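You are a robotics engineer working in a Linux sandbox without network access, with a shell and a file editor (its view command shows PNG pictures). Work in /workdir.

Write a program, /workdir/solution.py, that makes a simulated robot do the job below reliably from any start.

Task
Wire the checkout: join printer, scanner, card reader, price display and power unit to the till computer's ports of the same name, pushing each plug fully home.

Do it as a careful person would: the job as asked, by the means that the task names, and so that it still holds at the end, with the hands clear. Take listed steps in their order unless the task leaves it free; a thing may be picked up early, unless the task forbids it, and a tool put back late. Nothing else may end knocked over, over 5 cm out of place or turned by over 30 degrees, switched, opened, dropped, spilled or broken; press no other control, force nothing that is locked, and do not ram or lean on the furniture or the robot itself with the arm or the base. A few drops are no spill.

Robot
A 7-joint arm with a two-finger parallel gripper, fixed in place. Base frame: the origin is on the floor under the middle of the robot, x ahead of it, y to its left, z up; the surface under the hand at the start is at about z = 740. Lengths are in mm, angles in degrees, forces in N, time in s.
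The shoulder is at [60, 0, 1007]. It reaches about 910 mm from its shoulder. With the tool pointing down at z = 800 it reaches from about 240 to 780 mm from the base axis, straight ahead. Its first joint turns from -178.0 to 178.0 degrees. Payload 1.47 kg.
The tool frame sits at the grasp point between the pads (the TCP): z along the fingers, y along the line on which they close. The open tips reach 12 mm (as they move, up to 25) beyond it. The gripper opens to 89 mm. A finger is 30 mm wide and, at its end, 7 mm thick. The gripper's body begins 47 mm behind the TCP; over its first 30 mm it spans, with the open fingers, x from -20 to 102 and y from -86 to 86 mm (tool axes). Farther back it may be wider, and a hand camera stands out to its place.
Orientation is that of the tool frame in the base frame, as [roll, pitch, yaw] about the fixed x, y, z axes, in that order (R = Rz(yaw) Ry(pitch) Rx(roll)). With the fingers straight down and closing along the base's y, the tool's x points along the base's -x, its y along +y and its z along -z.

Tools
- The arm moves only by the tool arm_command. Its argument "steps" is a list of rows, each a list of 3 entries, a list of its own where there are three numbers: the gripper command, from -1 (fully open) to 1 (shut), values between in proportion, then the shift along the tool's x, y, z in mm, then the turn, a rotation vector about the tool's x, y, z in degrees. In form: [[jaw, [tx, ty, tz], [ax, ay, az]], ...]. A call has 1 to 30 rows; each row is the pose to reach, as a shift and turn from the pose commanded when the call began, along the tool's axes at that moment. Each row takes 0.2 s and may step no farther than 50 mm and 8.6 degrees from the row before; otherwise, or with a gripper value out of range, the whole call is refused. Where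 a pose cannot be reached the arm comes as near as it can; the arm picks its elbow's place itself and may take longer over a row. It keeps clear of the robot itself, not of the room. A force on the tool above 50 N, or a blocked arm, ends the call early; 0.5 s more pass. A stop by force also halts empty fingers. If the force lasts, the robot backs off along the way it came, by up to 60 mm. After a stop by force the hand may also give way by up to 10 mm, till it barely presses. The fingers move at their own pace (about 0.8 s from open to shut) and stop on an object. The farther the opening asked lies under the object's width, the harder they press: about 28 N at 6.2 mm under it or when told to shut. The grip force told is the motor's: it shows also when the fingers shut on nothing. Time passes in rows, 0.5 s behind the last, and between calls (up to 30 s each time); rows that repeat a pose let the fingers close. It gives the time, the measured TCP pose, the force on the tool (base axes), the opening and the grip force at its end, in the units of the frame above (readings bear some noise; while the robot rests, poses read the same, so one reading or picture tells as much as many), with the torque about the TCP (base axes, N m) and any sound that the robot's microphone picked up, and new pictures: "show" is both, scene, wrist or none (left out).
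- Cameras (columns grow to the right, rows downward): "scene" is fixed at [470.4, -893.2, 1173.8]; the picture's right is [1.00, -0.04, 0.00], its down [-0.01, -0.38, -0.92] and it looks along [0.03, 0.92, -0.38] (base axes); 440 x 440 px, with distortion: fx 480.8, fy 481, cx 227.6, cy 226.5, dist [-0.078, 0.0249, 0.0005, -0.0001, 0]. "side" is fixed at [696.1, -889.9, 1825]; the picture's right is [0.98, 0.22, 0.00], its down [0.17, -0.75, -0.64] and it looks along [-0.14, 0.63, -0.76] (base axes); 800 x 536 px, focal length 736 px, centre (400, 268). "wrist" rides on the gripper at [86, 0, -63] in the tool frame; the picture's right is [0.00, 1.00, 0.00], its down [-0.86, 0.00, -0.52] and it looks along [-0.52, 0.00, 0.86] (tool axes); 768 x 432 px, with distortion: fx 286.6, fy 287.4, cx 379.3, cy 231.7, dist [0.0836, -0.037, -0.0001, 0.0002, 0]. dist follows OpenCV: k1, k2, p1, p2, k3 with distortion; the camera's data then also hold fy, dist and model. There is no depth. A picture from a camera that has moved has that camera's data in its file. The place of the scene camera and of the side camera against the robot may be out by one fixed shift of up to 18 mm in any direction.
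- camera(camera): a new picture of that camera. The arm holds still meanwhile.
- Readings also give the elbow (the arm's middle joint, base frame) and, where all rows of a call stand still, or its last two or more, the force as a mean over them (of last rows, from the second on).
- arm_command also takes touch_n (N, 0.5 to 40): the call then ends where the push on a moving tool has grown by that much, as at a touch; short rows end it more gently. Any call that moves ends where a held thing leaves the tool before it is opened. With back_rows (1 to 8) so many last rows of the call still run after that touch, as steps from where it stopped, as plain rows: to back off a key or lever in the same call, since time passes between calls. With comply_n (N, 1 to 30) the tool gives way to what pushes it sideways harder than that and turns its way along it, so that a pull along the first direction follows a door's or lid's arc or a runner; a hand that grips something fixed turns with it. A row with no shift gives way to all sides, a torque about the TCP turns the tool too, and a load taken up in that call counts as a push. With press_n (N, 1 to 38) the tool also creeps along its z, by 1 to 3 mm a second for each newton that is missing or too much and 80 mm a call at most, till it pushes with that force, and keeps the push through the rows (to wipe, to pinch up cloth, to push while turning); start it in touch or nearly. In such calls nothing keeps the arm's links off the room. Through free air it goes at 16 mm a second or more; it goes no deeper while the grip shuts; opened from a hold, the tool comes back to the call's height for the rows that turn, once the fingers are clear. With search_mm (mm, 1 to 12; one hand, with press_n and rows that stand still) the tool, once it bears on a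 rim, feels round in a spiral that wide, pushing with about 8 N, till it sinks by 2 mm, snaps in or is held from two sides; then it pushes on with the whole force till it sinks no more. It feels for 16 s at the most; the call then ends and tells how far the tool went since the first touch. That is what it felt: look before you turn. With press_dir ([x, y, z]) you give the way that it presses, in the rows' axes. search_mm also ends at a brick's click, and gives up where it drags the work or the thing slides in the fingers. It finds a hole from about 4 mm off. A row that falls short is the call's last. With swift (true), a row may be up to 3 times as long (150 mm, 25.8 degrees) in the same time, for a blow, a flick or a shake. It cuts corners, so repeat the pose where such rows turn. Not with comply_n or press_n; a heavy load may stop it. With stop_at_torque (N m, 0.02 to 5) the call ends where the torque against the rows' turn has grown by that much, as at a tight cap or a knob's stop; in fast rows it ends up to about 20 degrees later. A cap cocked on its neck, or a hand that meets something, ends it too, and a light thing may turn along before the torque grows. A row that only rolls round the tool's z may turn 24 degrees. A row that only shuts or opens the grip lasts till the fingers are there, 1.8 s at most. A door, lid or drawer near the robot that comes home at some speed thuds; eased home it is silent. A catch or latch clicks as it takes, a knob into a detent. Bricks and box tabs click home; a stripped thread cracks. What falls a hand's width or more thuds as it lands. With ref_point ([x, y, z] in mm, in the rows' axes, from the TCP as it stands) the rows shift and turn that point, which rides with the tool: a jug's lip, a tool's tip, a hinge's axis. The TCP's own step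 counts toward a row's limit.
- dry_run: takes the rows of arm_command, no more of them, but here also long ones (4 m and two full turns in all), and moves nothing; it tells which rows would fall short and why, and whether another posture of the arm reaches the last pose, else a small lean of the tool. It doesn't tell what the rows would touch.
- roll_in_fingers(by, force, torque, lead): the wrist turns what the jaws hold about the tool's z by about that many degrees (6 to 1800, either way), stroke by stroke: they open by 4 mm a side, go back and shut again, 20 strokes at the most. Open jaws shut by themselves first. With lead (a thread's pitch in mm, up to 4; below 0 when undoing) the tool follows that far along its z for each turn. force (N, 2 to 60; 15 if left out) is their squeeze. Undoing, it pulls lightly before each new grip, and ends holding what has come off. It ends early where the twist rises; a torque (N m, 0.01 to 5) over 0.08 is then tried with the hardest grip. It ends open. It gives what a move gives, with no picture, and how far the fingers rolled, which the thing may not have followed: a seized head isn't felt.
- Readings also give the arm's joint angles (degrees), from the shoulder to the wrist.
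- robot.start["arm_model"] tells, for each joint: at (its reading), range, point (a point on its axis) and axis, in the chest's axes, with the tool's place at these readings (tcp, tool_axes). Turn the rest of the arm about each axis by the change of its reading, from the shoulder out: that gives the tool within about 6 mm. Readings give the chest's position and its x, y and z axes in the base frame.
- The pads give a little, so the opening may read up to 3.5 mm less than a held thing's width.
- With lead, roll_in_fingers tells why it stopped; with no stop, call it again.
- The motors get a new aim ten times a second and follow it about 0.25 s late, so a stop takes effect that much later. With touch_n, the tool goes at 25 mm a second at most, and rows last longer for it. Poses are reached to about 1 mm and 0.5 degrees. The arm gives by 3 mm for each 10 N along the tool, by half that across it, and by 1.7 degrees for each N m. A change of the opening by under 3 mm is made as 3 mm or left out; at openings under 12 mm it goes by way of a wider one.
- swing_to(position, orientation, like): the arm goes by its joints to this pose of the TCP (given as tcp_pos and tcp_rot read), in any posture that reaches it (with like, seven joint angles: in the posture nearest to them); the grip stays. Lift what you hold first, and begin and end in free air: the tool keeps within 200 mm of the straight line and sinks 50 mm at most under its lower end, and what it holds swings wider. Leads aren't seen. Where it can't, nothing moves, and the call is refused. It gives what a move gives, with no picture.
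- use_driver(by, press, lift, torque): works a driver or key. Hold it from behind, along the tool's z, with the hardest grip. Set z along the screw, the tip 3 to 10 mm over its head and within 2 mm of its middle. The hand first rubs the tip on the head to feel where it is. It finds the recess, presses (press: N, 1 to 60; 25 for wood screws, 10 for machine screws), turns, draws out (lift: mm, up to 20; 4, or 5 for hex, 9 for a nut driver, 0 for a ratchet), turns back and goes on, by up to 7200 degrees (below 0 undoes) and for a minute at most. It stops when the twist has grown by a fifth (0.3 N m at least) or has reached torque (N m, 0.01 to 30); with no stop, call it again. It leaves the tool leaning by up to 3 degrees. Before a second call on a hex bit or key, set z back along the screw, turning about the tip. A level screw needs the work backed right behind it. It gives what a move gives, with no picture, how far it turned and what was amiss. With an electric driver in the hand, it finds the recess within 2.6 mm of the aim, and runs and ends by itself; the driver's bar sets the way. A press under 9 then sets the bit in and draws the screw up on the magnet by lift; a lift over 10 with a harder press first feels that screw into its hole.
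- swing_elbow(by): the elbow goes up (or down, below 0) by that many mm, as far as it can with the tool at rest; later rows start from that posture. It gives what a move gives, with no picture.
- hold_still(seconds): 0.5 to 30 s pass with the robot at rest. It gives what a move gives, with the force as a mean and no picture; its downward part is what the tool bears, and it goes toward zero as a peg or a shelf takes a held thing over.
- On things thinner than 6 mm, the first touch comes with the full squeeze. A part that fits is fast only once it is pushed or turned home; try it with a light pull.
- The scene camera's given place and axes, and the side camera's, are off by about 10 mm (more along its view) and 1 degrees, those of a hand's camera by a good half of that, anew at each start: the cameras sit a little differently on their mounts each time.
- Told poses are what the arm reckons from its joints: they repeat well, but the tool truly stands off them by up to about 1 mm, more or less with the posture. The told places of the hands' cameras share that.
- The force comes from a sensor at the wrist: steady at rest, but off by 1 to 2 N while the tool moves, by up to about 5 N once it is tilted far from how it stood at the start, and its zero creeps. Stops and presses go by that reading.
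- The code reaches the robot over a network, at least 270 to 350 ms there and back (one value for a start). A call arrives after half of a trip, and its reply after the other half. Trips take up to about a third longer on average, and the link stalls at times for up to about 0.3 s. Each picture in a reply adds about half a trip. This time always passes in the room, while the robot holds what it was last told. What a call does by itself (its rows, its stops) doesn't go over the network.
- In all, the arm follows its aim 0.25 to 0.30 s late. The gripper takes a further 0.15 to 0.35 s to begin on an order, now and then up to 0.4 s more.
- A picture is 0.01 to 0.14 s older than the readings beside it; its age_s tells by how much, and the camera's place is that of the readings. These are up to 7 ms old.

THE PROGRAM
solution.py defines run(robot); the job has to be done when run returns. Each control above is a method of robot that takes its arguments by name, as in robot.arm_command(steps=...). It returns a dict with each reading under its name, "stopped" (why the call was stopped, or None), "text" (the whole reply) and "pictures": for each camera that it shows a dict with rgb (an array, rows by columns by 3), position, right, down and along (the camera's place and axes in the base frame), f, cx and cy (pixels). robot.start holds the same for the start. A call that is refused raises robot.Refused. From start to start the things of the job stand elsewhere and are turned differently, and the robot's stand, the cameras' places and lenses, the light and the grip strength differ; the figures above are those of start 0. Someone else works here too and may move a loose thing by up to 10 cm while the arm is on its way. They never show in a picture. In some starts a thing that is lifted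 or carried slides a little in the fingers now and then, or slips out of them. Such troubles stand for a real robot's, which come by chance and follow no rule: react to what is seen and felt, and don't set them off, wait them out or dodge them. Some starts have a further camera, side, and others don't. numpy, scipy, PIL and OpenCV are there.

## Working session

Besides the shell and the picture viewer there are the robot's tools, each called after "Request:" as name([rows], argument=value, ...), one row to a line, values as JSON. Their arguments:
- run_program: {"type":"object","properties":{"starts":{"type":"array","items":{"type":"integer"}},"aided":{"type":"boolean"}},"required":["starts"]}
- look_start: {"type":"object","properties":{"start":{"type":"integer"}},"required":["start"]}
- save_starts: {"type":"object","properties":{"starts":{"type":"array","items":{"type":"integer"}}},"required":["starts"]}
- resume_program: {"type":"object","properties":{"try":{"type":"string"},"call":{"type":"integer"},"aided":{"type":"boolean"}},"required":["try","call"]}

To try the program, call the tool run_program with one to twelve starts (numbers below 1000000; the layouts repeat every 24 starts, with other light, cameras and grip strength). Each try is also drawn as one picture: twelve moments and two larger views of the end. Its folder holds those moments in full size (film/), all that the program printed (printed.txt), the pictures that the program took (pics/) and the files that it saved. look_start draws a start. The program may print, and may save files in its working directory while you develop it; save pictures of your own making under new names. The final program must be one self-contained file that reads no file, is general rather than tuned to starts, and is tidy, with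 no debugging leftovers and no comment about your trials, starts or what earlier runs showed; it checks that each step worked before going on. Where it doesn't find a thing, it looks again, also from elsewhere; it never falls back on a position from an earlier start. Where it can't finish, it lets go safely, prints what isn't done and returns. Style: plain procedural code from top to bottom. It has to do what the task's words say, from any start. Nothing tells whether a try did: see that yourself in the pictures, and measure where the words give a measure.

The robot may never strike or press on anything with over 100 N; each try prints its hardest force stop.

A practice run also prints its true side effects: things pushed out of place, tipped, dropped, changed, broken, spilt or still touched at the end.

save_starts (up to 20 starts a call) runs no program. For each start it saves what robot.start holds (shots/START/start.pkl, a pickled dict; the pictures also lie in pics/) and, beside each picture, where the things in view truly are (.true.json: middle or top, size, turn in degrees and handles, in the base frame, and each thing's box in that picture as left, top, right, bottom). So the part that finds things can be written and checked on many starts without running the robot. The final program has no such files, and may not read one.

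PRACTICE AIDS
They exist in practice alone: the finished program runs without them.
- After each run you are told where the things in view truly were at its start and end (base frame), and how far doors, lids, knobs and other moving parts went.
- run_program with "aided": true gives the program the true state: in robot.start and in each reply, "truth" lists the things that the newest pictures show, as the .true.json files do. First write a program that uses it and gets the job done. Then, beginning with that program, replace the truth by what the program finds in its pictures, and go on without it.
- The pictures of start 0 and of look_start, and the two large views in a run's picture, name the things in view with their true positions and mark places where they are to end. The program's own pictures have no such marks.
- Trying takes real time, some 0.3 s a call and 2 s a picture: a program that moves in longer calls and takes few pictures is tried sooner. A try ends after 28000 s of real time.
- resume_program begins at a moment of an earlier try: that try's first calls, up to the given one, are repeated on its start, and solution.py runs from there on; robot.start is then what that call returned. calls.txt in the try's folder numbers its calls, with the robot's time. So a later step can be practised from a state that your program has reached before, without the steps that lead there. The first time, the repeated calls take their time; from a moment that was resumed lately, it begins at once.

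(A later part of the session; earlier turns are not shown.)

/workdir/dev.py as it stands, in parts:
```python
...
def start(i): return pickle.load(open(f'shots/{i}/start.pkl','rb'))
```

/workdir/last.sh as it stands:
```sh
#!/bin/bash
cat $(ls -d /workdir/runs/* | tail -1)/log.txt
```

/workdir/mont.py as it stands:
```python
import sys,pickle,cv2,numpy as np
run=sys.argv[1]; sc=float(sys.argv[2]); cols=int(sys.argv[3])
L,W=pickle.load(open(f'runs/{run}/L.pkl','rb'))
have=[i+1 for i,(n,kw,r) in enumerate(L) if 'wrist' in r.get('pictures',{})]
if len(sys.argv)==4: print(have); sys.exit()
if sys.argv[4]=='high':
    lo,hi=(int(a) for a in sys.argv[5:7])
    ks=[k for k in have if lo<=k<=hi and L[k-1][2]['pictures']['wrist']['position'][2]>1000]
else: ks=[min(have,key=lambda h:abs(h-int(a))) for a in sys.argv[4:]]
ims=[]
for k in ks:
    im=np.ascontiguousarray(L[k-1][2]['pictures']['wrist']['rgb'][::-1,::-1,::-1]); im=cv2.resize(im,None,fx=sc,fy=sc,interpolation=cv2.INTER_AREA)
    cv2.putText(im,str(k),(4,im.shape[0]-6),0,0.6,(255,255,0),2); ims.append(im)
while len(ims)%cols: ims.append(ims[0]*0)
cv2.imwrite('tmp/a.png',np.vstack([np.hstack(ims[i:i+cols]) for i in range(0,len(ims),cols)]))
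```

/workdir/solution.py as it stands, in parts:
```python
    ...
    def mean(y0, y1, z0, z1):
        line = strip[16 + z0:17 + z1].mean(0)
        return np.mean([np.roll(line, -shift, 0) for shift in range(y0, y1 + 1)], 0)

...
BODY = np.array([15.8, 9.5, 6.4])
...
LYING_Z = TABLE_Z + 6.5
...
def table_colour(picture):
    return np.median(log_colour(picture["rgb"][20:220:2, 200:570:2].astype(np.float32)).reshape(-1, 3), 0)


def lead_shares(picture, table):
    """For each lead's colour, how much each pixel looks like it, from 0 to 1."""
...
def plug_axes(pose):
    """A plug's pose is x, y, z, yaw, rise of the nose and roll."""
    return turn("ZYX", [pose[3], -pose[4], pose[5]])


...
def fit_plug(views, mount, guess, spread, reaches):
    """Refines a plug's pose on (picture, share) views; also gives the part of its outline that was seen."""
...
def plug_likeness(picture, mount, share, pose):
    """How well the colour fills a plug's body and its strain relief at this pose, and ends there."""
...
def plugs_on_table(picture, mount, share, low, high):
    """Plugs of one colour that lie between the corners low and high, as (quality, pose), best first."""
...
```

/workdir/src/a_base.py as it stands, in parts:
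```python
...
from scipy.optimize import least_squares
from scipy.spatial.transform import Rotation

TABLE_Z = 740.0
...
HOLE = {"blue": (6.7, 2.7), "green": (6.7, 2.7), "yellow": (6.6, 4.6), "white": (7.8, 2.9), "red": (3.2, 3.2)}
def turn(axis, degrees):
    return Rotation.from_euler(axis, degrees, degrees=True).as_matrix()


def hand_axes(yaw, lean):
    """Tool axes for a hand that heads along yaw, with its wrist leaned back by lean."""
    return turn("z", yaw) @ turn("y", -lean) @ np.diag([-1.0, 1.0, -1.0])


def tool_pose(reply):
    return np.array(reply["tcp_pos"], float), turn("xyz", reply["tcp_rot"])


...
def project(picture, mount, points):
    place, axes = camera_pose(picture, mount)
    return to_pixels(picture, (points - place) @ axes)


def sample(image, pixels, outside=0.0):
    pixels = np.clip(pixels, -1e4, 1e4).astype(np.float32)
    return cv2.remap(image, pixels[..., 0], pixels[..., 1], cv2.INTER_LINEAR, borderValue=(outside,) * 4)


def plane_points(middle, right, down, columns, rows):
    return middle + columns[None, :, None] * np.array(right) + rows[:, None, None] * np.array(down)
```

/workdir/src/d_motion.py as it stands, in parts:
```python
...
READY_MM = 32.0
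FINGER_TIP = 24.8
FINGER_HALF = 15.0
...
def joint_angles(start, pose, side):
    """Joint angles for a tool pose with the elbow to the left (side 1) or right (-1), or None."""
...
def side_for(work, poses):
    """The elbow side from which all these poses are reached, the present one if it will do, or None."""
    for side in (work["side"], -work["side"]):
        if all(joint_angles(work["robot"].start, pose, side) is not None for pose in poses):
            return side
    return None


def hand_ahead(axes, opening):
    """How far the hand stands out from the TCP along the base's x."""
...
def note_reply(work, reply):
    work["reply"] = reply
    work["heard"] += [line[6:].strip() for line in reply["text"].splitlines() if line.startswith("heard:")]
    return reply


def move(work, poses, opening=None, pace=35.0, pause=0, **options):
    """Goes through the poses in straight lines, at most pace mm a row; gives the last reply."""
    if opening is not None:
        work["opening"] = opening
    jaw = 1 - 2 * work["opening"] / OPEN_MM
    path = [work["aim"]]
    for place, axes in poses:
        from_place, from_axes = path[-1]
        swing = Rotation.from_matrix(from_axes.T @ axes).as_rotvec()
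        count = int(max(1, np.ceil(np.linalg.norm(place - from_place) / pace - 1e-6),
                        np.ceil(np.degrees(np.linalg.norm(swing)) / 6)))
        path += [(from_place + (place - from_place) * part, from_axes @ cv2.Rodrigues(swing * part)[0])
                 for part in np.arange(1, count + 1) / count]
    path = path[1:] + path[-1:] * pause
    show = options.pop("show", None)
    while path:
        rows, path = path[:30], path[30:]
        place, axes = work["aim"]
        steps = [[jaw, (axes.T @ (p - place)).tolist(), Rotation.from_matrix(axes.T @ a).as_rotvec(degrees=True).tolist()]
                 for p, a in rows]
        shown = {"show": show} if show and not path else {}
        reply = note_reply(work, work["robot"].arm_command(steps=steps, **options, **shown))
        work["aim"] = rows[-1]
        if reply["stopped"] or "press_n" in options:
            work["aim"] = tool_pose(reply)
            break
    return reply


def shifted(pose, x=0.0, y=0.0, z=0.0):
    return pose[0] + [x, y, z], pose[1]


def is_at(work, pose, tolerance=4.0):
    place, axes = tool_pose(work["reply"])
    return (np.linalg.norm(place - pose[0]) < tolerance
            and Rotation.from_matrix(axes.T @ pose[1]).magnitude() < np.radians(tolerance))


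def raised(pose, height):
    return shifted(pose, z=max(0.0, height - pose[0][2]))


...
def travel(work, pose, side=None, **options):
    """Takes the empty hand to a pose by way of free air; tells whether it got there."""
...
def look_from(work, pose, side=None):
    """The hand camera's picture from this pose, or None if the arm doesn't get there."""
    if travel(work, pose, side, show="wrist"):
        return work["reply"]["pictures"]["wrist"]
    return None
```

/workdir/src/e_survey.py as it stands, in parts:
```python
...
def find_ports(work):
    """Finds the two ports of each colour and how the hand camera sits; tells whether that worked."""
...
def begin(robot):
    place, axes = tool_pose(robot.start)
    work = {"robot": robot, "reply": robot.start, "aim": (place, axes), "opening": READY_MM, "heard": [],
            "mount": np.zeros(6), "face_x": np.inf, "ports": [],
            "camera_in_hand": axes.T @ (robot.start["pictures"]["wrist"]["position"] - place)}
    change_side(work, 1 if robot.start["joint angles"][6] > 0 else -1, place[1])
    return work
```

View /workdir/tmp/a.png

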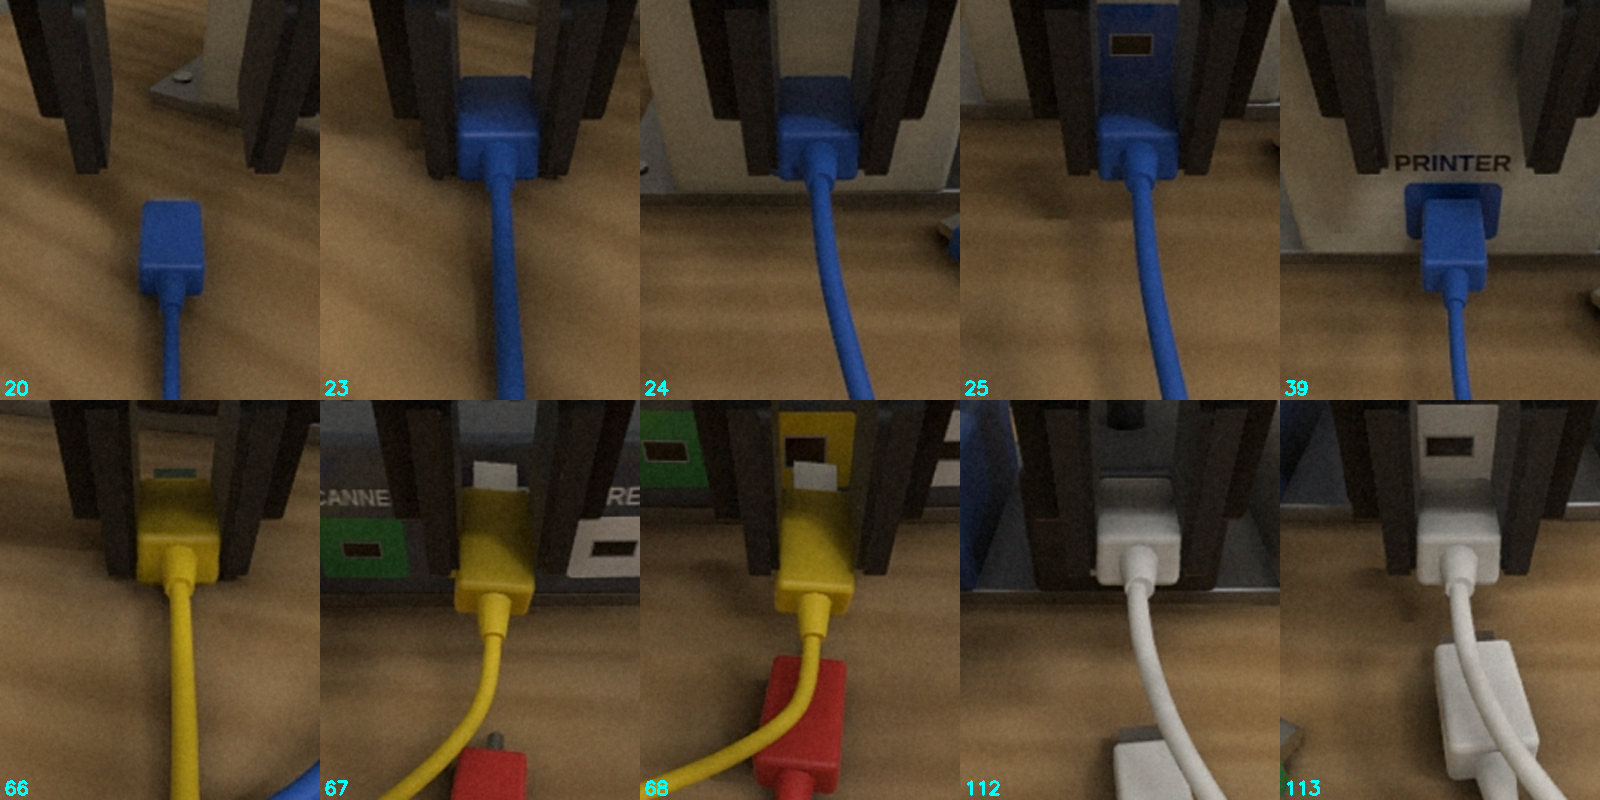

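```bash
cd /workdir && python3 - <<'EOF'
s=open('src/a_base.py').read()
s=s.replace("from scipy.spatial.transform","from scipy.spatial import cKDTree\nfrom scipy.spatial.transform")
open('src/a_base.py','w').write(s)
s=open('src/d_motion.py').read()
s=s.replace('''    work["heard"] += [line[6:].strip() for line in reply["text"].splitlines() if line.startswith("heard:")]
''','''    work["heard"] += str(reply.get("heard") or "")
''')
s=s.replace("pace=35.0","pace=45.0")
s=s.replace('''        work["aim"] = rows[-1]
        if reply["stopped"] or "press_n" in options:
            work["aim"] = tool_pose(reply)
            break
    return reply
''','''        work["aim"] = rows[-1]
        if reply["stopped"] or "press_n" in options:
            work["aim"] = tool_pose(reply)
            break
        if np.linalg.norm(reply["contact_force"]) < 2 and not is_at(work, work["aim"], 2.0, 1.0):
            work["aim"] = tool_pose(reply)
    return reply


def settle(work, pose):
    """Takes out what the arm missed of a pose in free air."""
    for _ in range(2):
        if not is_at(work, pose, 0.7, 0.6):
            work["aim"] = tool_pose(work["reply"])
            move(work, [pose], pace=10)
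''')
s=s.replace('''def is_at(work, pose, tolerance=4.0):''','''def is_at(work, pose, millimetres=6.0, degrees=3.0):''')
s=s.replace("pose[0]) < tolerance","pose[0]) < millimetres").replace("np.radians(tolerance)","np.radians(degrees)")
open('src/d_motion.py','w').write(s)
s=open('src/e_survey.py').read()
s=s.replace('"heard": [],','"heard": "",')
open('src/e_survey.py','w').write(s)
EOF
cat > src/f_table.py <<'EOF'


CELL = 2.0
LOOP_DEPTH = 215.0


def seat_of(port, out=0.0):
    """Middle of a plug that is home in this port, or that much further out."""
    return port["place"] - [BODY[0] + out, 0, 0]


def ports_of(work, colour):
    return [port for port in work["ports"] if port["colour"] == colour]


def share_in(work, picture, colour):
    return lead_shares(picture, work["table_colour"])[colour]


def look_down(work, eye):
    """A picture of the table from a camera at eye, or None."""
    for yaw in (0, 12, 24, 36):
        axes = hand_axes(work["side"] * yaw, -5)
        pose = eye - axes @ work["camera_in_hand"], axes
        if side_for(work, [pose]) == work["side"]:
            break
    return look_from(work, pose)


def cord_points(picture, mount, share, low, high):
    """Points of the table between the corners low and high on which a lead of this colour lies."""
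    points = plane_points(np.array([0, 0, TABLE_Z + 4]), [0, 1, 0], [1, 0, 0],
                          np.arange(low[1], high[1], CELL), np.arange(low[0], high[0], CELL))
    covered = (sample(share, project(picture, mount, points)) > 0.3).astype(np.uint8)
    return points[covered > 0][:, :2]


def loose_plugs(work, picture, share, colour, low, high):
    """Plugs of this colour that the picture shows on the table, as (quality, pose)."""
    seats = [project(picture, work["mount"], seat_of(port)) for port in ports_of(work, colour) if port["done"]]
    return [(quality, pose) for quality, pose in plugs_on_table(picture, work["mount"], share, low, high)
            if quality > 1.5 and all(np.linalg.norm(project(picture, work["mount"], pose[:3]) - seat) > 9 for seat in seats)]


def look_at_table(work, aside=0.0):
    """For each lead, the points that it covers and its loose plugs from right to left."""
    right, left = work["ports"][0]["place"][1] - 110, work["ports"][-1]["place"][1] + 170
    middle, front = (right + left) / 2 - 20, work["face_x"] - 12
    cords = {colour: [np.zeros((0, 2))] for colour in HOLE}
    found = {colour: [] for colour in HOLE}
    halves = [(middle - 210, right, middle), (middle + 210, middle, left)]
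    for y, low, high in sorted(halves, key=lambda half: abs(half[0] - work["aim"][0][1])):
        picture = look_down(work, np.array([front - 320 + abs(aside), y + aside, TABLE_Z + 380 - abs(aside)]))
        if picture is None:
            continue
        work.setdefault("table_colour", table_colour(picture))
        for colour, share in lead_shares(picture, work["table_colour"]).items():
            cords[colour].append(cord_points(picture, work["mount"], share, (230, low), (front, high)))
            if not all(port["done"] for port in ports_of(work, colour)):
                found[colour] += loose_plugs(work, picture, share, colour, (260, max(right, low - 80)), (front, min(left, high + 80)))
    leads = {}
    for colour in HOLE:
        plugs = []
        for _, pose in sorted(found[colour], key=lambda plug: -plug[0]):
            if all(np.linalg.norm(pose[:2] - other[:2]) > 18 for other in plugs):
                plugs.append(pose)
        missing = sum(not port["done"] for port in ports_of(work, colour))
        leads[colour] = {"cord": longest_run(np.vstack(cords[colour])), "plugs": sorted(plugs[:missing], key=lambda pose: pose[1])}
    return leads


def longest_run(points):
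    """Those of the points that hang together like a lead: long, thin and broken by short gaps only."""
    if len(points) < 20:
        return points[:0]
    cells = np.round((points - points.min(0)) / CELL).astype(int) + 10
    image = np.zeros(cells.max(0) + 11, np.uint8)
    image[tuple(cells.T)] = 1
    bulky = cv2.dilate((cv2.blur(image.astype(np.float32), (25, 25)) > 0.55).astype(np.uint8), np.ones((45, 45)))
    image[bulky > 0] = 0
    _, labels, boxes, _ = cv2.connectedComponentsWithStats(cv2.dilate(image, np.ones((13, 13))))
    lengths = np.hypot(boxes[:, 2], boxes[:, 3]) * (np.arange(len(boxes)) > 0)
    return points[(lengths[labels[tuple(cells.T)]] > max(0.6 * lengths.max(), 30)) & (image[tuple(cells.T)] > 0)]


def clutter(leads, colour):
    """A search tree of the points that the other leads cover."""
    return cKDTree(np.vstack([[[0.0, 0.0]]] + [lead["cord"] for name, lead in leads.items() if name != colour]))
EOF
cat > src/g_hand.py <<'EOF'


NOSE = {"blue": 9.0, "green": 9.0, "yellow": 13.0, "white": 9.0, "red": 10.0}
PUSH_LIMIT_N = 33.0


def grip_pose(plug, lean, back=0.0, gap=1.5):
    """Tool pose that takes a lying plug by its sides, with the fingers behind its front."""
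    sine, cosine = np.sin(np.radians(lean)), np.cos(np.radians(lean))
    ahead = BODY[0] - 4 - back - FINGER_TIP * sine - FINGER_HALF * cosine
    place = plug[:3] + ahead * turn("z", plug[3])[:, 0]
    place[2] = TABLE_Z + gap + FINGER_TIP * cosine + FINGER_HALF * sine
    return place, hand_axes(plug[3], lean)


def hold_of(tool, plug):
    """How a plug sits in the hand: its middle in the tool's axes, and the hand's lean against it."""
    nose = tool[1].T @ plug_axes(plug)[:, 0]
    return tool[1].T @ (plug[:3] - tool[0]), np.degrees(np.arctan2(nose[2], -nose[0]))


def tool_for(hold, middle, yaw=0.0):
    """Tool pose that brings the held plug level to this place."""
    axes = hand_axes(yaw, hold[1])
    return middle - axes @ hold[0], axes


def held_plug(work, hold):
    place, axes = tool_pose(work["reply"])
    yaw, drop, roll = Rotation.from_matrix(axes @ hand_axes(0, hold[1]).T).as_euler("ZYX", degrees=True)
    return np.r_[place + axes @ hold[0], yaw, -drop, roll]


def is_holding(work):
    return 17 < work["reply"]["grip_width"] < 21


def room_ahead(work, pose):
    return work["face_x"] - pose[0][0] - hand_ahead(pose[1], READY_MM)


def measure_hold(work, colour, hold):
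    """The hold as the newest picture shows it, allowing for a plug that has slid or tipped in the fingers."""
    picture = work["reply"]["pictures"]["wrist"]
    views = [(picture, share_in(work, picture, colour))]
    fits = []
    for tip, sink, forward in ((0, 0, 0), (0, 3, 0), (0, 0, 4), (0, 0, -4), (12, 3, 0), (24, 5, 0), (-12, 0, 0)):
        guess = held_plug(work, (hold[0] + [-forward, 0, sink], hold[1] - tip))
        plug, seen = fit_plug(views, work["mount"], guess, np.array([3, 3, 3, 0.2, 6, 0.2]), (6, 3, 1.5))
        fits.append((seen + (0.12 if not fits else 0), plug))
    return hold_of(tool_pose(work["reply"]), max(fits, key=lambda fit: fit[0])[1])


def carry_path(work, hold, plug, middle, yaw):
    """Tool poses that bring a held plug in an arc over the other leads to middle."""
    way = middle - plug[:3]
    height = np.clip(0.4 * np.linalg.norm(way[:2]) - 30, 0, 80)
    swing = (yaw - plug[3] + 180) % 360 - 180
    path = []
    for part in np.linspace(0.04, 1, 9):
        place = plug[:3] + way * part
        place[2] = max(middle[2], plug[2] + 40) + height * np.sin(np.pi * part) ** 0.7 * (part < 1)
        pose = tool_for(hold, place, plug[3] + swing * min(1, 1.25 * part))
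        path.append(shifted(pose, x=min(0, room_ahead(work, pose) - 4)))
    return path


def plan_grip(work, plug, middle, yaw, port=None):
    """Lean, setback and elbow side with which a plug is taken and brought to middle, or None."""
    for lean in (15, 20, 25, 30, 8):
        back = next((back for back in (0, 4, 8) if room_ahead(work, grip_pose(plug, lean, back)) > 2), None)
        if back is None:
            continue
        grip = grip_pose(plug, lean, back)
        hold = hold_of(grip, plug)
        poses = [tool_for(hold, seat_of(port, -6))] if port else []
        side = side_for(work, poses + [grip] + carry_path(work, hold, plug, middle, yaw)[::2])
        if side:
            return lean, back, side
    return None


def let_go(work):
    """Opens the hand with no push left on it, draws it up and looks."""
    if np.linalg.norm(work["reply"]["contact_force"]) > 3:
        move(work, [tool_pose(work["reply"])])
    move(work, [work["aim"]], READY_MM)
    move(work, [shifted(work["aim"], x=-3, z=20), shifted(work["aim"], x=-8, z=45)], pace=15, show="wrist")


def take_plug(work, colour, plug, lean, back, side):
    """Takes a plug off the table after a last look at it; gives its pose and the hold, or None."""
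    picture = look_from(work, shifted(grip_pose(plug, lean, back), z=40), side)
    if picture is None:
        return None
    share = share_in(work, picture, colour)
    plug, seen = fit_plug([(picture, share)], work["mount"], plug, np.array([6, 6, 1, 10, 3, 2]), (12, 6, 3, 1.5))
    say('hover', plug, seen, plug_likeness(picture, work["mount"], share, plug))
    grip = grip_pose(plug, lean, back)
    if seen < 0.45 or plug_likeness(picture, work["mount"], share, plug) < 0.65 or room_ahead(work, grip) < 0:
        return None
    move(work, [shifted(grip, z=16)], pace=15)
    move(work, [grip], pace=5, touch_n=4)
    if work["aim"][0][2] > grip[0][2] + 5:
        let_go(work)
        return None
    move(work, [work["aim"]], 0.0)
    if not is_holding(work):
        let_go(work)
        return None
    middle, tilt = hold_of(tool_pose(work["reply"]), plug)
    return plug, (middle * [1, 0, 1], tilt)


def put_down(work, hold, middle, yaw):
    pose = tool_for(hold, middle, yaw)
    move(work, [raised(pose, work["aim"][0][2]), shifted(pose, z=15)], pace=20)
    move(work, [shifted(pose, z=0.5)], pace=4, touch_n=3)
    let_go(work)


def push_home(work, port, hold):
    """Brings the held plug into its port and pushes till it snaps in; tells whether it did."""
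    nose = NOSE[port["colour"]]
    before = tool_for(hold, seat_of(port, nose + 4))
    move(work, [tool_for(hold, seat_of(port, nose + 12)), before], pace=10)
    settle(work, before)
    work["heard"] = work["heard"].replace("snap", "")
    reply = move(work, [tool_for(hold, seat_of(port, 5))], pace=1.5, touch_n=8)
    out = seat_of(port)[0] - held_plug(work, hold)[0]
    say('  in', out, reply['contact_force'])
    if is_holding(work) and (reply["stopped"] or reply["contact_force"][0] < -6):
        move(work, [work["aim"]], pause=2, press_n=10, press_dir=work["aim"][1][0].tolist(), search_mm=5)
    step = 5.0
    while "snap" not in work["heard"] and is_holding(work):
        reply = move(work, [shifted(work["aim"], x=step)], pace=1.5)
        step = 1.4
        say('  push', seat_of(port) - held_plug(work, hold)[:3], reply['contact_force'])
        if reply["stopped"] or reply["contact_force"][0] < -PUSH_LIMIT_N or room_ahead(work, work["aim"]) < -25:
            break
    return "snap" in work["heard"]


def gap_at(work, picture, port):
    """How far the picture shows a plug standing out from its seat in this port, or None with no plug there."""
    share = share_in(work, picture, port["colour"])
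    fits = [fit_plug([(picture, share)], work["mount"], np.r_[seat_of(port, out), 0, 0, 0],
                     np.array([3, 1, 0.3, 2, 1, 1]), (4, 2, 1.5)) for out in (0, 4, 8)]
    plug, seen = max(fits, key=lambda fit: fit[1])
    say('gap', seat_of(port)[0] - plug[0], seen, plug_likeness(picture, work["mount"], share, plug))
    return seat_of(port)[0] - plug[0] if seen > 0.35 else None
EOF
cat > src/h_job.py <<'EOF'


def free_spot(work, leads, colour, near):
    """A place close to near where a plug can be put down clear of the other leads."""
    spots = plane_points(np.r_[near[:2], LYING_Z], [0, 1, 0], [1, 0, 0], np.arange(-70, 71, 10.0), np.arange(-120, 41, 10.0))
    spots = spots.reshape(-1, 3)
    room = np.minimum(clutter(leads, colour).query(spots[:, :2])[0], 40)
    merit = room - 0.15 * np.linalg.norm(spots[:, :2] - near[:2], axis=1) - np.maximum(spots[:, 0] - work["face_x"] + 70, 0)
    return spots[np.argmax(merit)]


def plug_in(work, leads, plug, port):
    """One attempt at bringing this plug home in this port."""
    colour = port["colour"]
    middle, yaw = seat_of(port, 30) + [0, 0, 32], 0.0
    plan = plan_grip(work, plug, middle, yaw, port)
    direct = plan is not None
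    if not direct:
        way = middle - plug[:3]
        middle = free_spot(work, leads, colour, plug[:3] + way * min(1, 50 / np.linalg.norm(way)))
        yaw = np.degrees(np.arctan2(middle[1], middle[0]))
        plan = plan_grip(work, plug, middle, yaw)
    say('plan', colour, plug, port['place'], direct, plan)
    taken = take_plug(work, colour, plug, *plan) if plan else None
    if taken is None:
        return
    plug, hold = taken
    move(work, carry_path(work, hold, plug, middle, yaw), pace=22, show="wrist")
    if not is_holding(work):
        let_go(work)
        return
    if not direct:
        put_down(work, hold, middle, yaw)
        return
    now = measure_hold(work, colour, hold)
    say('hold', hold[0], hold[1], now[0], now[1], held_plug(work, now), truth(work, colour, held_plug(work, now)))
    if abs(now[1] - hold[1]) < 8 and push_home(work, port, now):
        let_go(work)
        gap_at(work, work["reply"]["pictures"]["wrist"], port)
        port["done"] = True
        return
    if is_holding(work):
        move(work, [tool_for(now, seat_of(port, 25)), tool_for(now, middle)] if work["aim"][0][2] < 810 else [work["aim"]], pace=10)
        put_down(work, hold, free_spot(work, leads, colour, seat_of(port, 60)), 0.0)
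    else:
        let_go(work)


def cord_grip(work, cord, others, wanted):
    """Tool pose that pinches the cord where it is most wanted and other leads leave room, and the elbow side."""
    point = cord[np.argmax(wanted + np.minimum(others.query(cord)[0], 24))]
    stretch = cord[np.linalg.norm(cord - point, axis=1) < 14]
    along = np.linalg.svd(stretch - stretch.mean(0))[2][0]
    yaw = np.degrees(np.arctan2(along[1], along[0]))
    for side in (work["side"], -work["side"]):
        heading = side * ((side * yaw - 25) % 180 + 25)
        pose = np.r_[stretch.mean(0), TABLE_Z + FINGER_TIP + 0.3], hand_axes(heading, 0)
        if joint_angles(work["robot"].start, pose, side) is not None:
            return pose, side
    return None, None


def drag_cord(work, colour, grip, side, path):
    """Pinches a cord at the grip pose and draws it through the poses of path; tells whether it held."""
    picture = look_from(work, shifted(grip, z=45), side)
    if picture is None:
        return False
    near = cord_points(picture, work["mount"], share_in(work, picture, colour), grip[0][:2] - 12, grip[0][:2] + 13)
    say('cord', len(near), near.mean(0) - grip[0][:2] if len(near) else '')
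    if len(near) < 8:
        return False
    grip = shifted(grip, *(near.mean(0) - grip[0][:2]))
    move(work, [shifted(grip, z=14)], 20.0, pace=15)
    move(work, [grip], pace=5, touch_n=4)
    held = 1.5 < move(work, [work["aim"]], 0.0)["grip_width"] < 6
    if held:
        move(work, [shifted(work["aim"], z=10)] + path + [shifted(path[-1], z=grip[0][2] + 3 - path[-1][0][2])], pace=22)
    move(work, [work["aim"]], 20.0)
    move(work, [shifted(work["aim"], z=45)])
    return held


def park_lead(work, leads, colour):
    """Draws a loose lead back by its bend, out of the strip where the plugged cords will lie."""
    cord, others = leads[colour]["cord"], clutter(leads, colour)
    grip, side = cord_grip(work, cord, others, cord[:, 0].min() - cord[:, 0])
    if grip is None:
        return False
    back = cord[:, 0].max() - work["face_x"] + LOOP_DEPTH + 25
    follow = 1 - 0.4 * (cord[:, 0] - cord[:, 0].min()) / np.ptp(cord[:, 0])
    goal = np.mean([port["place"][1] for port in ports_of(work, colour)])
    options = []
    for aside in np.arange(-120, 121, 15.0):
        y = grip[0][1] + aside
        x = max(grip[0][0] - back, 225, np.sqrt(max(NEAREST_MM ** 2 - y ** 2, 0)))
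        shift = np.c_[np.full(len(cord), x - grip[0][0]), aside * follow]
        touching = [np.mean(others.query(cord + part * shift)[0] < 22) for part in (0.25, 0.5, 0.75, 1)]
        outside = max(0, work["ports"][0]["place"][1] - y) + max(0, y - work["ports"][-1]["place"][1] - 60)
        options.append((sum(touching) + 3 * touching[-1] + 0.001 * abs(aside) + 0.0005 * abs(y - goal) + 0.01 * outside, x, y))
    _, x, y = min(options)
    axes = hand_axes(90 * side, 0)
    say('park', colour, grip[0], x, y, side)
    halfway = np.array([(grip[0][0] + x) / 2, 0.25 * grip[0][1] + 0.75 * y, grip[0][2] + 25])
    return drag_cord(work, colour, grip, side, [(halfway, axes), (np.array([x, y, grip[0][2] + 15]), axes)])


NEAREST_MM = 255.0


def in_the_way(work, leads, colour, loose):
    """The other loose leads on this lead's way to its ports: those near the devices, and those drawn back."""
    ys = [port["place"][1] for port in ports_of(work, colour)] + [plug[1] for plug in leads[colour]["plugs"]]
    near, behind = [], []
    for other in loose:
        cord = leads[other]["cord"]
        crossed = (cord[:, 1] > min(ys) - 20) & (cord[:, 1] < max(ys) + 20)
        if other != colour and crossed.sum() > 20:
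            ahead = crossed & (cord[:, 0] > work["face_x"] - LOOP_DEPTH)
            (near if ahead.sum() > 20 and work["drags"][other] < 2 else behind).append(other)
    return near, behind


def next_end(work, lead, colour):
    """The plug to take next and its port, so that the two ends neither cross nor lie far apart."""
    ports = [port for port in ports_of(work, colour) if not port["done"]]
    if len(ports) == 1:
        return lead["plugs"][0], ports[0]
    costs = []
    for first, side in ((0, 1), (1, -1)):
        apart = lead["plugs"][1 - first][:3] - seat_of(ports[first])
        costs.append(np.linalg.norm(apart) + 20 * max(0, 55 - side * apart[1]))
    first = int(np.argmin(costs))
    return lead["plugs"][first], ports[first]


def wire_up(work):
    work["drags"] = dict.fromkeys(HOLE, 0)
    for step in range(22):
        missing = {colour: sum(not port["done"] for port in ports_of(work, colour)) for colour in HOLE}
        if not any(missing.values()):
            return
        leads = look_at_table(work)
        note_step(work, leads)
        loose = [colour for colour in HOLE if missing[colour] == 2]
        ways = {colour: in_the_way(work, leads, colour, loose) for colour in HOLE if missing[colour]}
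        costs = {colour: len(near) + 0.3 * len(behind) - 10 * (missing[colour] == 1) + 20 * (len(leads[colour]["plugs"]) < missing[colour])
                 for colour, (near, behind) in ways.items()}
        colour = min(costs, key=costs.get)
        near = ways[colour][0]
        if near and missing[colour] == 2:
            blocker = min(near, key=lambda other: leads[other]["cord"][:, 0].min())
            work["drags"][blocker] += 1
            park_lead(work, leads, blocker)
        elif len(leads[colour]["plugs"]) == missing[colour]:
            plug_in(work, leads, *next_end(work, leads[colour], colour))
        else:
            return


def run(robot):
    robot = Spy(robot)
    try:
        work = restore(robot) if RESUME else begin(robot)
        if RESUME or find_ports(work):
            note_ports(work)
            wire_up(work)
        travel(work, (np.array([450, 0, 1000.0]), hand_axes(work["side"] * 10, 0)))
    finally:
        save(work)
EOF
cat > devlog.py <<'EOF'
import pickle, numpy as np, time, os, json
OUT=open('log.txt','w'); L=[]; STEPS=[]; T0=time.time(); SP=[]
def say(*a):
    OUT.write(' '.join(np.array2string(np.round(x,1),suppress_small=True,max_line_width=300,formatter={'float_kind':lambda v:'%g'%v}) if isinstance(x,np.ndarray) else ('%.2f'%x if isinstance(x,float) else str(x)) for x in a)+'\n'); OUT.flush()
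KNOWN=('clock','tcp_pos','tcp_rot','contact_force','moment','grip_width','grasp_force','joint angles','elbow','chest position','chest axes',"joints allow a turn about the tool's z of",'mean force','stops so far','taken')
class Spy:
    def __init__(s,robot): s.r=robot; s.start=robot.start; s.Refused=robot.Refused; s.n=0; s.verbose=False; SP.append(s)
    def __getattr__(s,name):
        f=getattr(s.r,name)
        def g(**kw):
            r=f(**kw); s.n+=1; L.append((name,kw,r))
            extra=[l.replace('; the commanded pose is now the measured one','')[:150] for l in r['text'].split('\n') if l.split(':')[0] not in KNOWN]
            if (extra or s.verbose) and 'tcp_pos' in r: say('  #%d'%s.n,r['tcp_pos'],'F',r['contact_force'],'w',r['grip_width'],*extra)
            return r
        return g
def slim(work): return pickle.loads(pickle.dumps({k:v for k,v in (work or {}).items() if k not in('robot','reply')}))
def save(work=None):
    say('end calls',len(L),'clock',L[-1][2].get('clock'),'real %.0f cpu %.0f'%(time.time()-T0,time.process_time()),'done',''.join(p['colour'][0] if p['done'] else '-' for p in work['ports']))
    pickle.dump((L,slim(work),STEPS,SP[0].start.get('arm_model')),open('L.pkl','wb'))
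def note_step(work,leads):
    STEPS.append((len(L),slim(work),leads))
    say('== step',len(STEPS),'call',len(L),' '.join(c[0]+':'+''.join('(%.0f,%.0f,%.0f)'%(p[0],p[1],p[3]) for p in l['plugs']) for c,l in leads.items() if l['plugs']))
def note_ports(work):
    STEPS.append((len(L),slim(work),None))
    say('ports',len(L),work['mount'],np.array([p['place'] for p in work['ports']]).mean(0),np.array([p['place'][1] for p in work['ports']]).round())
def truth(work,colour,near):
    T=[t for t in work['reply'].get('truth',[]) if t['name']==colour+' plug']
    if not T: return ''
    t=min(T,key=lambda t:np.linalg.norm(near[:3]-t['centre'])); return np.r_[t['centre'],(t['yaw']+270)%360-180,t['tilt']-90]
RESUME=json.load(open('/workdir/resume.json')) if os.path.exists('/workdir/resume.json') else None
def restore(robot):
    D=pickle.load(open('/workdir/runs/%s/L.pkl'%RESUME['run'],'rb'))
    W=[w for n,w,l in D[2] if n==RESUME['call']][0] if len(D)>2 else dict(D[1],side=-1,ports=[dict(p,done=False) for p in D[1]['ports']])
    from scipy.spatial.transform import Rotation
    W.update(robot=robot,reply=robot.start,aim=(np.array(robot.start['tcp_pos'],float),Rotation.from_euler('xyz',robot.start['tcp_rot'],degrees=True).as_matrix()),heard='')
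    return W
EOF
cat > build.sh <<'EOF'
#!/bin/bash
cd /workdir
rm -f resume.json
[ -n "$1" ] && echo "{\"run\":\"$1\",\"call\":$2}" > resume.json
( cat src/a_base.py; echo; echo "import sys; sys.path.insert(0,'/workdir')"; echo "from devlog import *"; cat src/[b-z]_*.py ) > solution.py
python3 -m py_compile solution.py
EOF
chmod +x build.sh; mv src/f_hand.py tmp/old_f_hand.py; ./build.sh 009_start3 17; ls src
cat > maps.py <<'EOF'
import sys,pickle,cv2,numpy as np,glob
exec(open('/workdir/src/a_base.py').read())
run=glob.glob(f'/workdir/runs/{sys.argv[1]}*')[0]; sc=float(sys.argv[2]); cols=int(sys.argv[3])
L,W,S=pickle.load(open(run+'/L.pkl','rb'))[:3]
sel=[int(a) for a in sys.argv[4:]]
ims=[]
for i,(n,w,leads) in enumerate(S,1):
    if leads is None or (sel and i not in sel): continue
    pics=[r['pictures']['wrist'] for _,_,r in L[max(0,n-5):n] if 'wrist' in r.get('pictures',{}) and r['pictures']['wrist']['position'][2]>1000][-2:]
    pics.sort(key=lambda p:-p['position'][1])
    y1,y0=w['ports'][-1]['place'][1]+130,w['ports'][0]['place'][1]-110
    ys=np.arange(y1,y0,-1/sc); xs=np.arange(760,230,-1/sc)
    pts=plane_points(np.array([0,0,745.]),[0,1,0],[1,0,0],ys,xs)
    parts=[sample(p['rgb'],project(p,w['mount'],pts)) for p in pics]
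    mid=np.mean([p['position'][1] for p in pics])
    im=np.where((ys>mid)[None,:,None],parts[0],parts[-1]); im=np.clip(im*(150/np.median(im[...,0])),0,255).astype(np.uint8)[...,::-1].copy()
    for c,l in leads.items():
        for p in l['plugs']:
            a=((y1-p[1])*sc,(760-p[0])*sc); d=np.radians(p[3])
            cv2.line(im,(int(a[0]),int(a[1])),(int(a[0]-30*sc*np.sin(d)),int(a[1]-30*sc*np.cos(d))),(255,0,255),1)
    cv2.putText(im,str(i),(4,im.shape[0]-6),0,0.6,(255,255,0),2); ims.append(im)
while len(ims)%cols: ims.append(ims[0]*0)
cv2.imwrite('/workdir/tmp/a.png',np.vstack([np.hstack(ims[i:i+cols]) for i in range(0,len(ims),cols)]))
EOF
sed -i "s/^L,W=pickle.load(open(f'runs\/{run}\/L.pkl','rb'))/import glob; L,W=pickle.load(open(glob.glob(f'runs\/{run}*')[0]+'\/L.pkl','rb'))[:2]/" mont.py
```

```text
a_base.py
b_ports.py
c_plugs.py
d_motion.py
e_survey.py
f_table.py
g_hand.py
h_job.py
```

Request:
resume_program(try="009_start3", call=17, aided=true)

```text
start 3: the program ran to its end; ended at 641 s after 236 calls; force stops 1, the hardest at 50 N; side effects: none; picture: runs/012_start3/film.png
truly, at the start (base frame, mm): blue lead middle [553.0, 194.0, 743.0]; blue plug middle [627.0, 299.0, 746.0], turned -57.0 degrees; blue plug middle [679.0, 218.0, 746.0], turned -57.0 degrees; green lead middle [511.0, -177.0, 743.0]; green plug middle [640.0, -189.0, 746.0], turned -118.0 degrees; green plug middle [595.0, -274.0, 746.0], turned -118.0 degrees; yellow lead middle [531.0, 66.0, 743.0]; yellow plug middle [632.0, 147.0, 746.0], turned -73.0 degrees; yellow plug middle [660.0, 55.0, 746.0], turned -73.0 degrees; white lead middle [511.0, -398.0, 743.0]; white plug middle [621.0, -332.0, 746.0], turned -81.0 degrees; white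 plug middle [636.0, -426.0, 746.0], turned -81.0 degrees; red lead middle [497.0, -63.0, 743.0]; red plug middle [621.0, -33.0, 746.0], turned -97.0 degrees; red plug middle [609.0, -128.0, 746.0], turned -102.0 degrees
truly, at the end (base frame, mm): blue lead middle [591.0, 174.0, 753.0]; blue plug middle [696.0, 285.0, 771.0], turned -90.0 degrees; blue plug middle [696.0, 58.0, 771.0], turned -90.0 degrees; green lead middle [581.0, 85.0, 754.0]; green plug middle [696.0, 155.0, 771.0], turned -89.0 degrees; green plug middle [696.0, 11.0, 771.0], turned -90.0 degrees; yellow lead middle [585.0, -131.0, 753.0]; yellow plug middle [697.0, -35.0, 771.0], turned -90.0 degrees; yellow plug middle [698.0, -225.0, 770.0], turned -90.0 degrees; white lead middle [594.0, -202.0, 752.0]; white plug middle [696.0, -81.0, 770.0], turned -89.0 degrees; white plug middle [696.0, -325.0, 771.0], turned -90.0 degrees; red lead middle [607.0, -276.0, 754.0]; red plug middle [696.0, -127.0, 771.0], turned -90.0 degrees; red plug middle [697.0, -422.0, 771.0], turned -90.0 degrees
```

```bash
cd /workdir; ./last.sh | cut -c1-220; python3 maps.py 012 0.4 4
```

```text
ports 0 [4.7 -6.3 4.2 -0.1 -0.2 0.2] [714.1 -70.8 771] [-422 -325 -225 -127 -81 -35 11 57 155 285]
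== step 2 call 2 b:(630,299,31) g:(598,-275,-27)(643,-190,-27) y:(633,145,13) w:(640,-429,5)(624,-333,6) r:(612,-130,-14)(624,-33,-7)
park red [421.1 -58.1 765.1] 254.66 -13.09 -1
cord 28 [-0.4 -0.2]
  #5 [421.2, -57.7, 765.0] F [0.1, -0.2, 0.4] w 20.30 stopped in row 3: the force on the tool changed by as much as was asked; the commanded pose now lies on the row's line, as far along as the tool got
== step 3 call 11 b:(631,299,31) g:(598,-274,-27)(643,-189,-27) y:(653,52,12)(634,145,15) w:(639,-428,6)(624,-333,7) r:(436,-95,-9)(450,6,-12)
park green [438.3 -173.9 765.1] 246.03 -188.91 -1
cord 29 [-0.3 -0.8]
  #14 [438.6, -175.5, 765.2] F [0.1, 0.0, 0.4] w 20.30 stopped in row 3: the force on the tool changed by as much as was asked; the commanded pose now lies on the row's line, as far along as the tool got
== step 4 call 20 b:(630,299,32) g:(404,-260,-5)(467,-154,-5) y:(633,146,14) w:(639,-428,7)(624,-333,7) r:(436,-95,-9)(450,5,-12)
plan white [624 -333.4 746.5 6.6 0 -0.2] [714.1 -81.3 771] True (15, 0, 1)
hover [623 -331.5 746.6 8.9 -0.3 -0.3] 1.00 1.4
hold [-3 -0 24.6] 15.23 [-4.8 -0.2 26.1] 10.60 [670.3 -81.9 801.8 -0.1 4.8 -0.2] [666 -81 802 0 2]
  in 5.55 [-2.7, -0.5, -0.4]
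  push [3.1 0.1 0.8] [-8.4, 1.3, 0.2]
  push [2.7 0.1 0.7] [-10.3, 1.6, 1.1]
  push [2.1 -0.1 0.9] [-13.3, 2.1, 3.2]
  push [1.4 -0.1 0.7] [-16.3, 2.2, 4.1]
  #33 [691.2, -81.3, 795.1] F [-10.7, 1.6, 2.2] w 18.80 heard: snap
  push [-2.3 0.1 0.7] [-10.7, 1.6, 2.2]
gap -0.32 0.95 1.0754039
== step 5 call 38 b:(630,299,32) g:(404,-260,-5)(467,-155,-4) y:(633,145,14) w:(642,-417,-59) r:(436,-96,-9)(449,5,-11)
plan white [642.3 -417.4 746.5 -59.3 -0.1 -0] [713.7 -325.4 771.5] False (15, 0, -1)
hover [640.3 -416.2 746.7 -60.7 -0.4 -0.6] 0.85 1.3912231
== step 6 call 50 b:(630,299,32) g:(404,-260,-5)(467,-154,-5) y:(633,146,13) w:(646,-378,-41) r:(436,-96,-9)(450,5,-12)
plan white [645.6 -377.9 746.5 -41.3 -0 0.1] [713.7 -325.4 771.5] True (15, 0, 1)
hover [645 -376.7 746.9 -43 0.7 -0.1] 0.93 1.3995718
hold [-3 -0 24.3] 14.24 [-4.9 -0.1 25.4] 12.11 [670.1 -325.7 802.9 -0.1 2.3 0] [666 -325 803 -1 0]
  in 5.28 [-0.8, 0.1, -1.6]
  push [3.5 -0.2 0.7] [-8.8, 3.1, 0.1]
  push [3.2 -0.2 0.7] [-12.6, 5.1, 1.1]
  push [1.4 -0.5 0.7] [-12.3, 4.7, 0.9]
  push [1.1 -0.4 0.6] [-15.1, 5.7, 1.8]
  push [0.9 -0.4 0.6] [-17.3, 6.6, 2.6]
  #64 [691.1, -325.4, 794.6] F [-12.0, 5.5, 1.3] w 18.80 heard: snap
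  push [-3.1 -0 0.8] [-12.0, 5.5, 1.3]
gap 1.37 0.80 1.0681407
== step 7 call 69 b:(630,299,32) g:(404,-261,-4)(466,-155,-5) y:(634,145,13) r:(435,-96,-8)(449,5,-12)
park yellow [458.3 61.1 765.1] 266.02 166.13 1
cord 29 [-0.6 -0.2]
== step 8 call 78 b:(630,299,32) g:(404,-261,-6)(467,-155,-5) y:(461,74,-16)(443,160,-21) r:(436,-96,-9)(450,4,-12)
plan red [435.8 -96.3 746.5 -8.6 0.1 0] [714.2 -422.4 771.1] True (15, 0, 1)
hover [436 -95.7 746.4 -8.7 1.1 -0.2] 1.00 1.4
hold [-3.2 -0 24.3] 13.79 [-4.5 -0.4 24.8] 13.72 [669.3 -423 802.2 0.1 0.3 0.1] [666 -422 802 0 -1]
  in 5.68 [-3.2, 1.1, -0.5]
  push [3.6 0.2 0.6] [-8.2, 2.0, 0.3]
  push [3 0.2 0.4] [-11.1, 3.8, 1.8]
  push [2.7 0.3 0.4] [-12.3, 4.6, 1.4]
  push [1.8 0.2 0.5] [-14.8, 6.9, 2.8]
  #91 [690.5, -421.9, 793.6] F [-9.5, 3.5, 0.7] w 19.20 heard: snap
  push [-2 -0.1 0.7] [-9.5, 3.5, 0.7]
gap -0.31 0.71 1.010283
== step 9 call 96 b:(630,298,32) g:(404,-260,-4)(468,-156,-1) y:(461,73,-16)(443,159,-21) r:(436,-105,99)
plan red [436.2 -105.2 746.5 99.1 -0.1 -0.1] [714.2 -127.4 771] True (15, 0, 1)
hover [434.3 -102.6 746.3 98.7 -4.3 -0.4] 1.00 1.4
hold [-2.4 0 25.4] 19.46 [-0.4 -0.1 25.7] 16.79 [666.7 -126.5 802.6 -0.1 2.8 0.1] [665 -127 805 0 -1]
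  #103 [682.1, -127.0, 794.4] F [-0.4, -0.5, -0.3] w 19.20 stopped in row 6: the force on the tool changed by as much as was asked; the commanded pose now lies on the row's line, as far along as the tool got
  in 8.60 [-0.4, -0.5, -0.3]
  #104 [686.5, -126.3, 794.8] F [-12.4, 1.9, -3.5] w 18.80 the tool went since the first touch: [1.9, 0.8, 0.2]
  push [4.4 -0.4 0.7] [-24.1, 3.0, 1.2]
  push [3.9 -0.5 0.8] [-26.9, 3.5, 1.8]
  push [3.7 -0.6 0.8] [-29.5, 3.1, 2.8]
  push [3.4 -0.3 0.9] [-31.2, 3.4, 3.7]
  push [1.5 -0.4 1] [-29.8, 3.8, 2.5]
  push [1.4 -0.4 1] [-32.0, 4.2, 3.8]
  push [0.4 -0.3 1.1] [-32.6, 4.0, 3.5]
  #112 [692.5, -126.4, 794.4] F [-3.8, 0.6, -2.6] w 18.80 heard: snap stopped in row 1: the force on the tool passed its limit at 50 N (the readings are from after the stop)
  push [-0.9 -0.4 1.4] [-3.8, 0.6, -2.6]
gap -0.70 0.61 1.0026901
== step 10 call 117 b:(630,298,31) g:(404,-260,-6)(467,-156,-4) y:(461,73,-16)(443,159,-21)
park blue [479.9 171 765.1] 275.62 290.97 1
cord 25 [-0.3 0.2]
  #120 [480.6, 171.1, 773.5] F [0.3, 0.1, 1.1] w 19.90 stopped in row 3: the force on the tool changed by as much as was asked; the commanded pose now lies on the row's line, as far along as the tool got
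== step 11 call 125 b:(630,299,32) g:(404,-261,-5)(467,-156,-4) y:(461,74,-15)(439,161,-25)
park blue [479.6 172.5 765.1] 279.33 292.47 1
cord 24 [-0.6 -0.2]
== step 12 call 134 b:(486,212,-9)(452,324,-13) g:(404,-260,-5)(467,-156,-4) y:(461,73,-15)(439,159,-25)
plan blue [452.5 324.1 746.5 -12.6 -0 0.1] [714 285.4 771.1] True (15, 0, -1)
hover [452.5 324.9 746.3 -11.8 0.4 0] 1.00 1.4
hold [-2.9 -0 24.6] 14.59 [-4.1 -0 25.3] 13.91 [669.2 285.3 802.6 -0.3 0.8 -0.2] [665 285 803 0 0]
  #142 [682.1, 285.4, 794.0] F [-0.3, -0.3, -1.6] w 18.80 stopped in row 6: the force on the tool changed by as much as was asked; the commanded pose now lies on the row's line, as far along as the tool got
  in 6.17 [-0.3, -0.3, -1.6]
  #143 [687.0, 285.1, 794.6] F [-10.0, 5.8, -3.6] w 18.80 the tool went since the first touch: [2.7, -0.8, 0.3]
  #144 [690.7, 285.3, 794.2] F [-14.6, 3.8, -2.6] w 18.80 heard: snap
  push [-2 0.1 0.8] [-14.6, 3.8, -2.6]
gap 0.23 0.54 0.9401187
== step 13 call 149 b:(492,197,-47) g:(404,-260,-5)(467,-155,-3) y:(460,74,-15)(439,161,-26)
plan blue [491.6 197.3 746.5 -47 0.1 0.1] [714.3 57.3 770.8] True (15, 0, -1)
hover [491.5 196.7 746.3 -46.6 0.2 -0.3] 1.00 1.4
hold [-2 0 24.6] 14.92 [-3.6 0.1 25.3] 14.20 [670.3 58 803.1 0.1 0.9 -0.2] [666 58 803 0 0]
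  in 5.77 [-3.5, -0.2, 1.0]
  push [3.2 -0.6 0.6] [-9.8, -1.6, 2.9]
  push [2.7 -0.6 0.5] [-11.8, -1.0, 4.1]
  push [2.2 -0.4 0.4] [-12.5, -1.3, 3.6]
  push [2 -0.4 0.3] [-16.0, -3.0, 5.0]
  #163 [690.9, 57.9, 794.0] F [-10.5, -1.4, 2.8] w 19.20 heard: snap
  push [-1.7 -0.7 0.5] [-10.5, -1.4, 2.8]
gap -0.09 0.49 0.90058
== step 14 call 168 g:(404,-260,-5)(468,-155,-3) y:(460,74,-16)(439,161,-25)
plan green [467.6 -155.3 746.5 -3.5 -0.1 0.1] [714 155.4 770.9] True (15, 0, -1)
hover [466.5 -155.1 746.4 -4.1 -0.1 -0] 0.98 1.4
hold [-2.4 -0 24.6] 14.85 [-4.3 -0 25.7] 13.11 [670.8 155.4 802.5 -0.2 1.8 0.3] [667 155 803 0 0]
  in 6.14 [-2.3, -0.2, -1.0]
  push [3.4 -0.3 0.7] [-9.9, -1.6, -0.4]
  push [2.8 -0.4 0.5] [-11.4, -1.9, 0.1]
  push [2.2 -0.5 0.5] [-14.4, -1.9, 0.8]
  #181 [689.7, 155.9, 794.3] F [-8.9, -0.7, -0.7] w 18.80 heard: snap
  push [-1.3 -0.5 0.7] [-8.9, -0.7, -0.7]
gap 0.18 0.49 0.8929252
== step 15 call 186 g:(453,-157,-108) y:(460,74,-15)(439,161,-26)
plan green [452.8 -157.4 746.5 -108.1 0 0.2] [714.4 11.1 770.7] True (15, 0, -1)
hover [451.3 -158.9 746.1 -107.6 -0.4 -0] 0.97 1.1962156
hold [-2.8 -0 23.9] 15.26 [-4.5 0.1 25.7] 8.93 [671.5 10.8 801.3 -0.2 6.8 -0.2] [667 10 802 -1 5]
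  in 5.89 [-3.4, -0.7, -0.9]
  push [3.5 -0.5 0.5] [-8.9, -0.7, 0.2]
  push [2.7 -0.7 0.4] [-12.4, -0.4, 1.1]
  push [2.3 -0.7 0.5] [-14.4, -0.4, 2.6]
  push [2 -0.6 0.5] [-16.7, -0.5, 2.2]
  #199 [692.1, 11.7, 794.9] F [-11.7, -1.0, 0.6] w 18.80 heard: snap
  push [-1.5 -0.6 0.6] [-11.7, -1.0, 0.6]
gap -0.32 0.54 0.9365853
== step 16 call 204 y:(460,74,-15)(439,161,-26)
plan yellow [460.2 74.5 746.5 -15.3 -0 -0.2] [714.1 -225.4 771.2] True (15, 0, -1)
hover [459.9 75.1 746.9 -13.3 -0.9 -0.4] 1.00 1.4
hold [-2.3 0 24.7] 15.55 [-3.6 -0.3 25.8] 14.20 [670.8 -225.7 803.4 -0.1 1.3 0] [670 -226 804 0 1]
  in 6.09 [-3.3, 0.5, 1.5]
  push [3.6 -0.3 -1.3] [-10.7, 1.3, 2.9]
  push [3 -0.2 -1.3] [-13.1, 1.8, 3.4]
  push [2.4 -0.1 -1.4] [-16.6, 2.5, 4.2]
  #216 [690.0, -224.9, 796.4] F [-9.8, 1.6, 2.7] w 18.80 heard: snap
  push [-1.3 -0.1 -0.9] [-9.8, 1.6, 2.7]
gap 0.16 0.54 0.934357
== step 17 call 221 y:(482,97,102)
plan yellow [481.6 96.8 746.5 102.1 -0 -0.2] [714.5 -35.2 770.7] True (15, 0, 1)
hover [478.3 99 746.9 101.3 -0.2 0.2] 1.00 1.4
hold [-3 0 23.6] 15.20 [-4.2 -0.1 24.4] 14.33 [670.8 -34.5 802.2 0.1 1.1 -0.1] [670 -34 802 0 0]
  in 6.15 [-4.1, 0.1, 1.6]
  push [3.8 0.2 -0] [-13.1, 1.4, 4.1]
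  push [3.5 0.2 0] [-14.9, 1.6, 4.4]
  #232 [688.3, -35.3, 793.3] F [-9.3, 0.7, 2.1] w 19.20 heard: snap
  push [0.5 0.2 0.2] [-9.3, 0.7, 2.1]
gap 2.03 0.51 0.9332998
end calls 236 clock 641.00 real 468 cpu 19 done rwyrwygbgb
```

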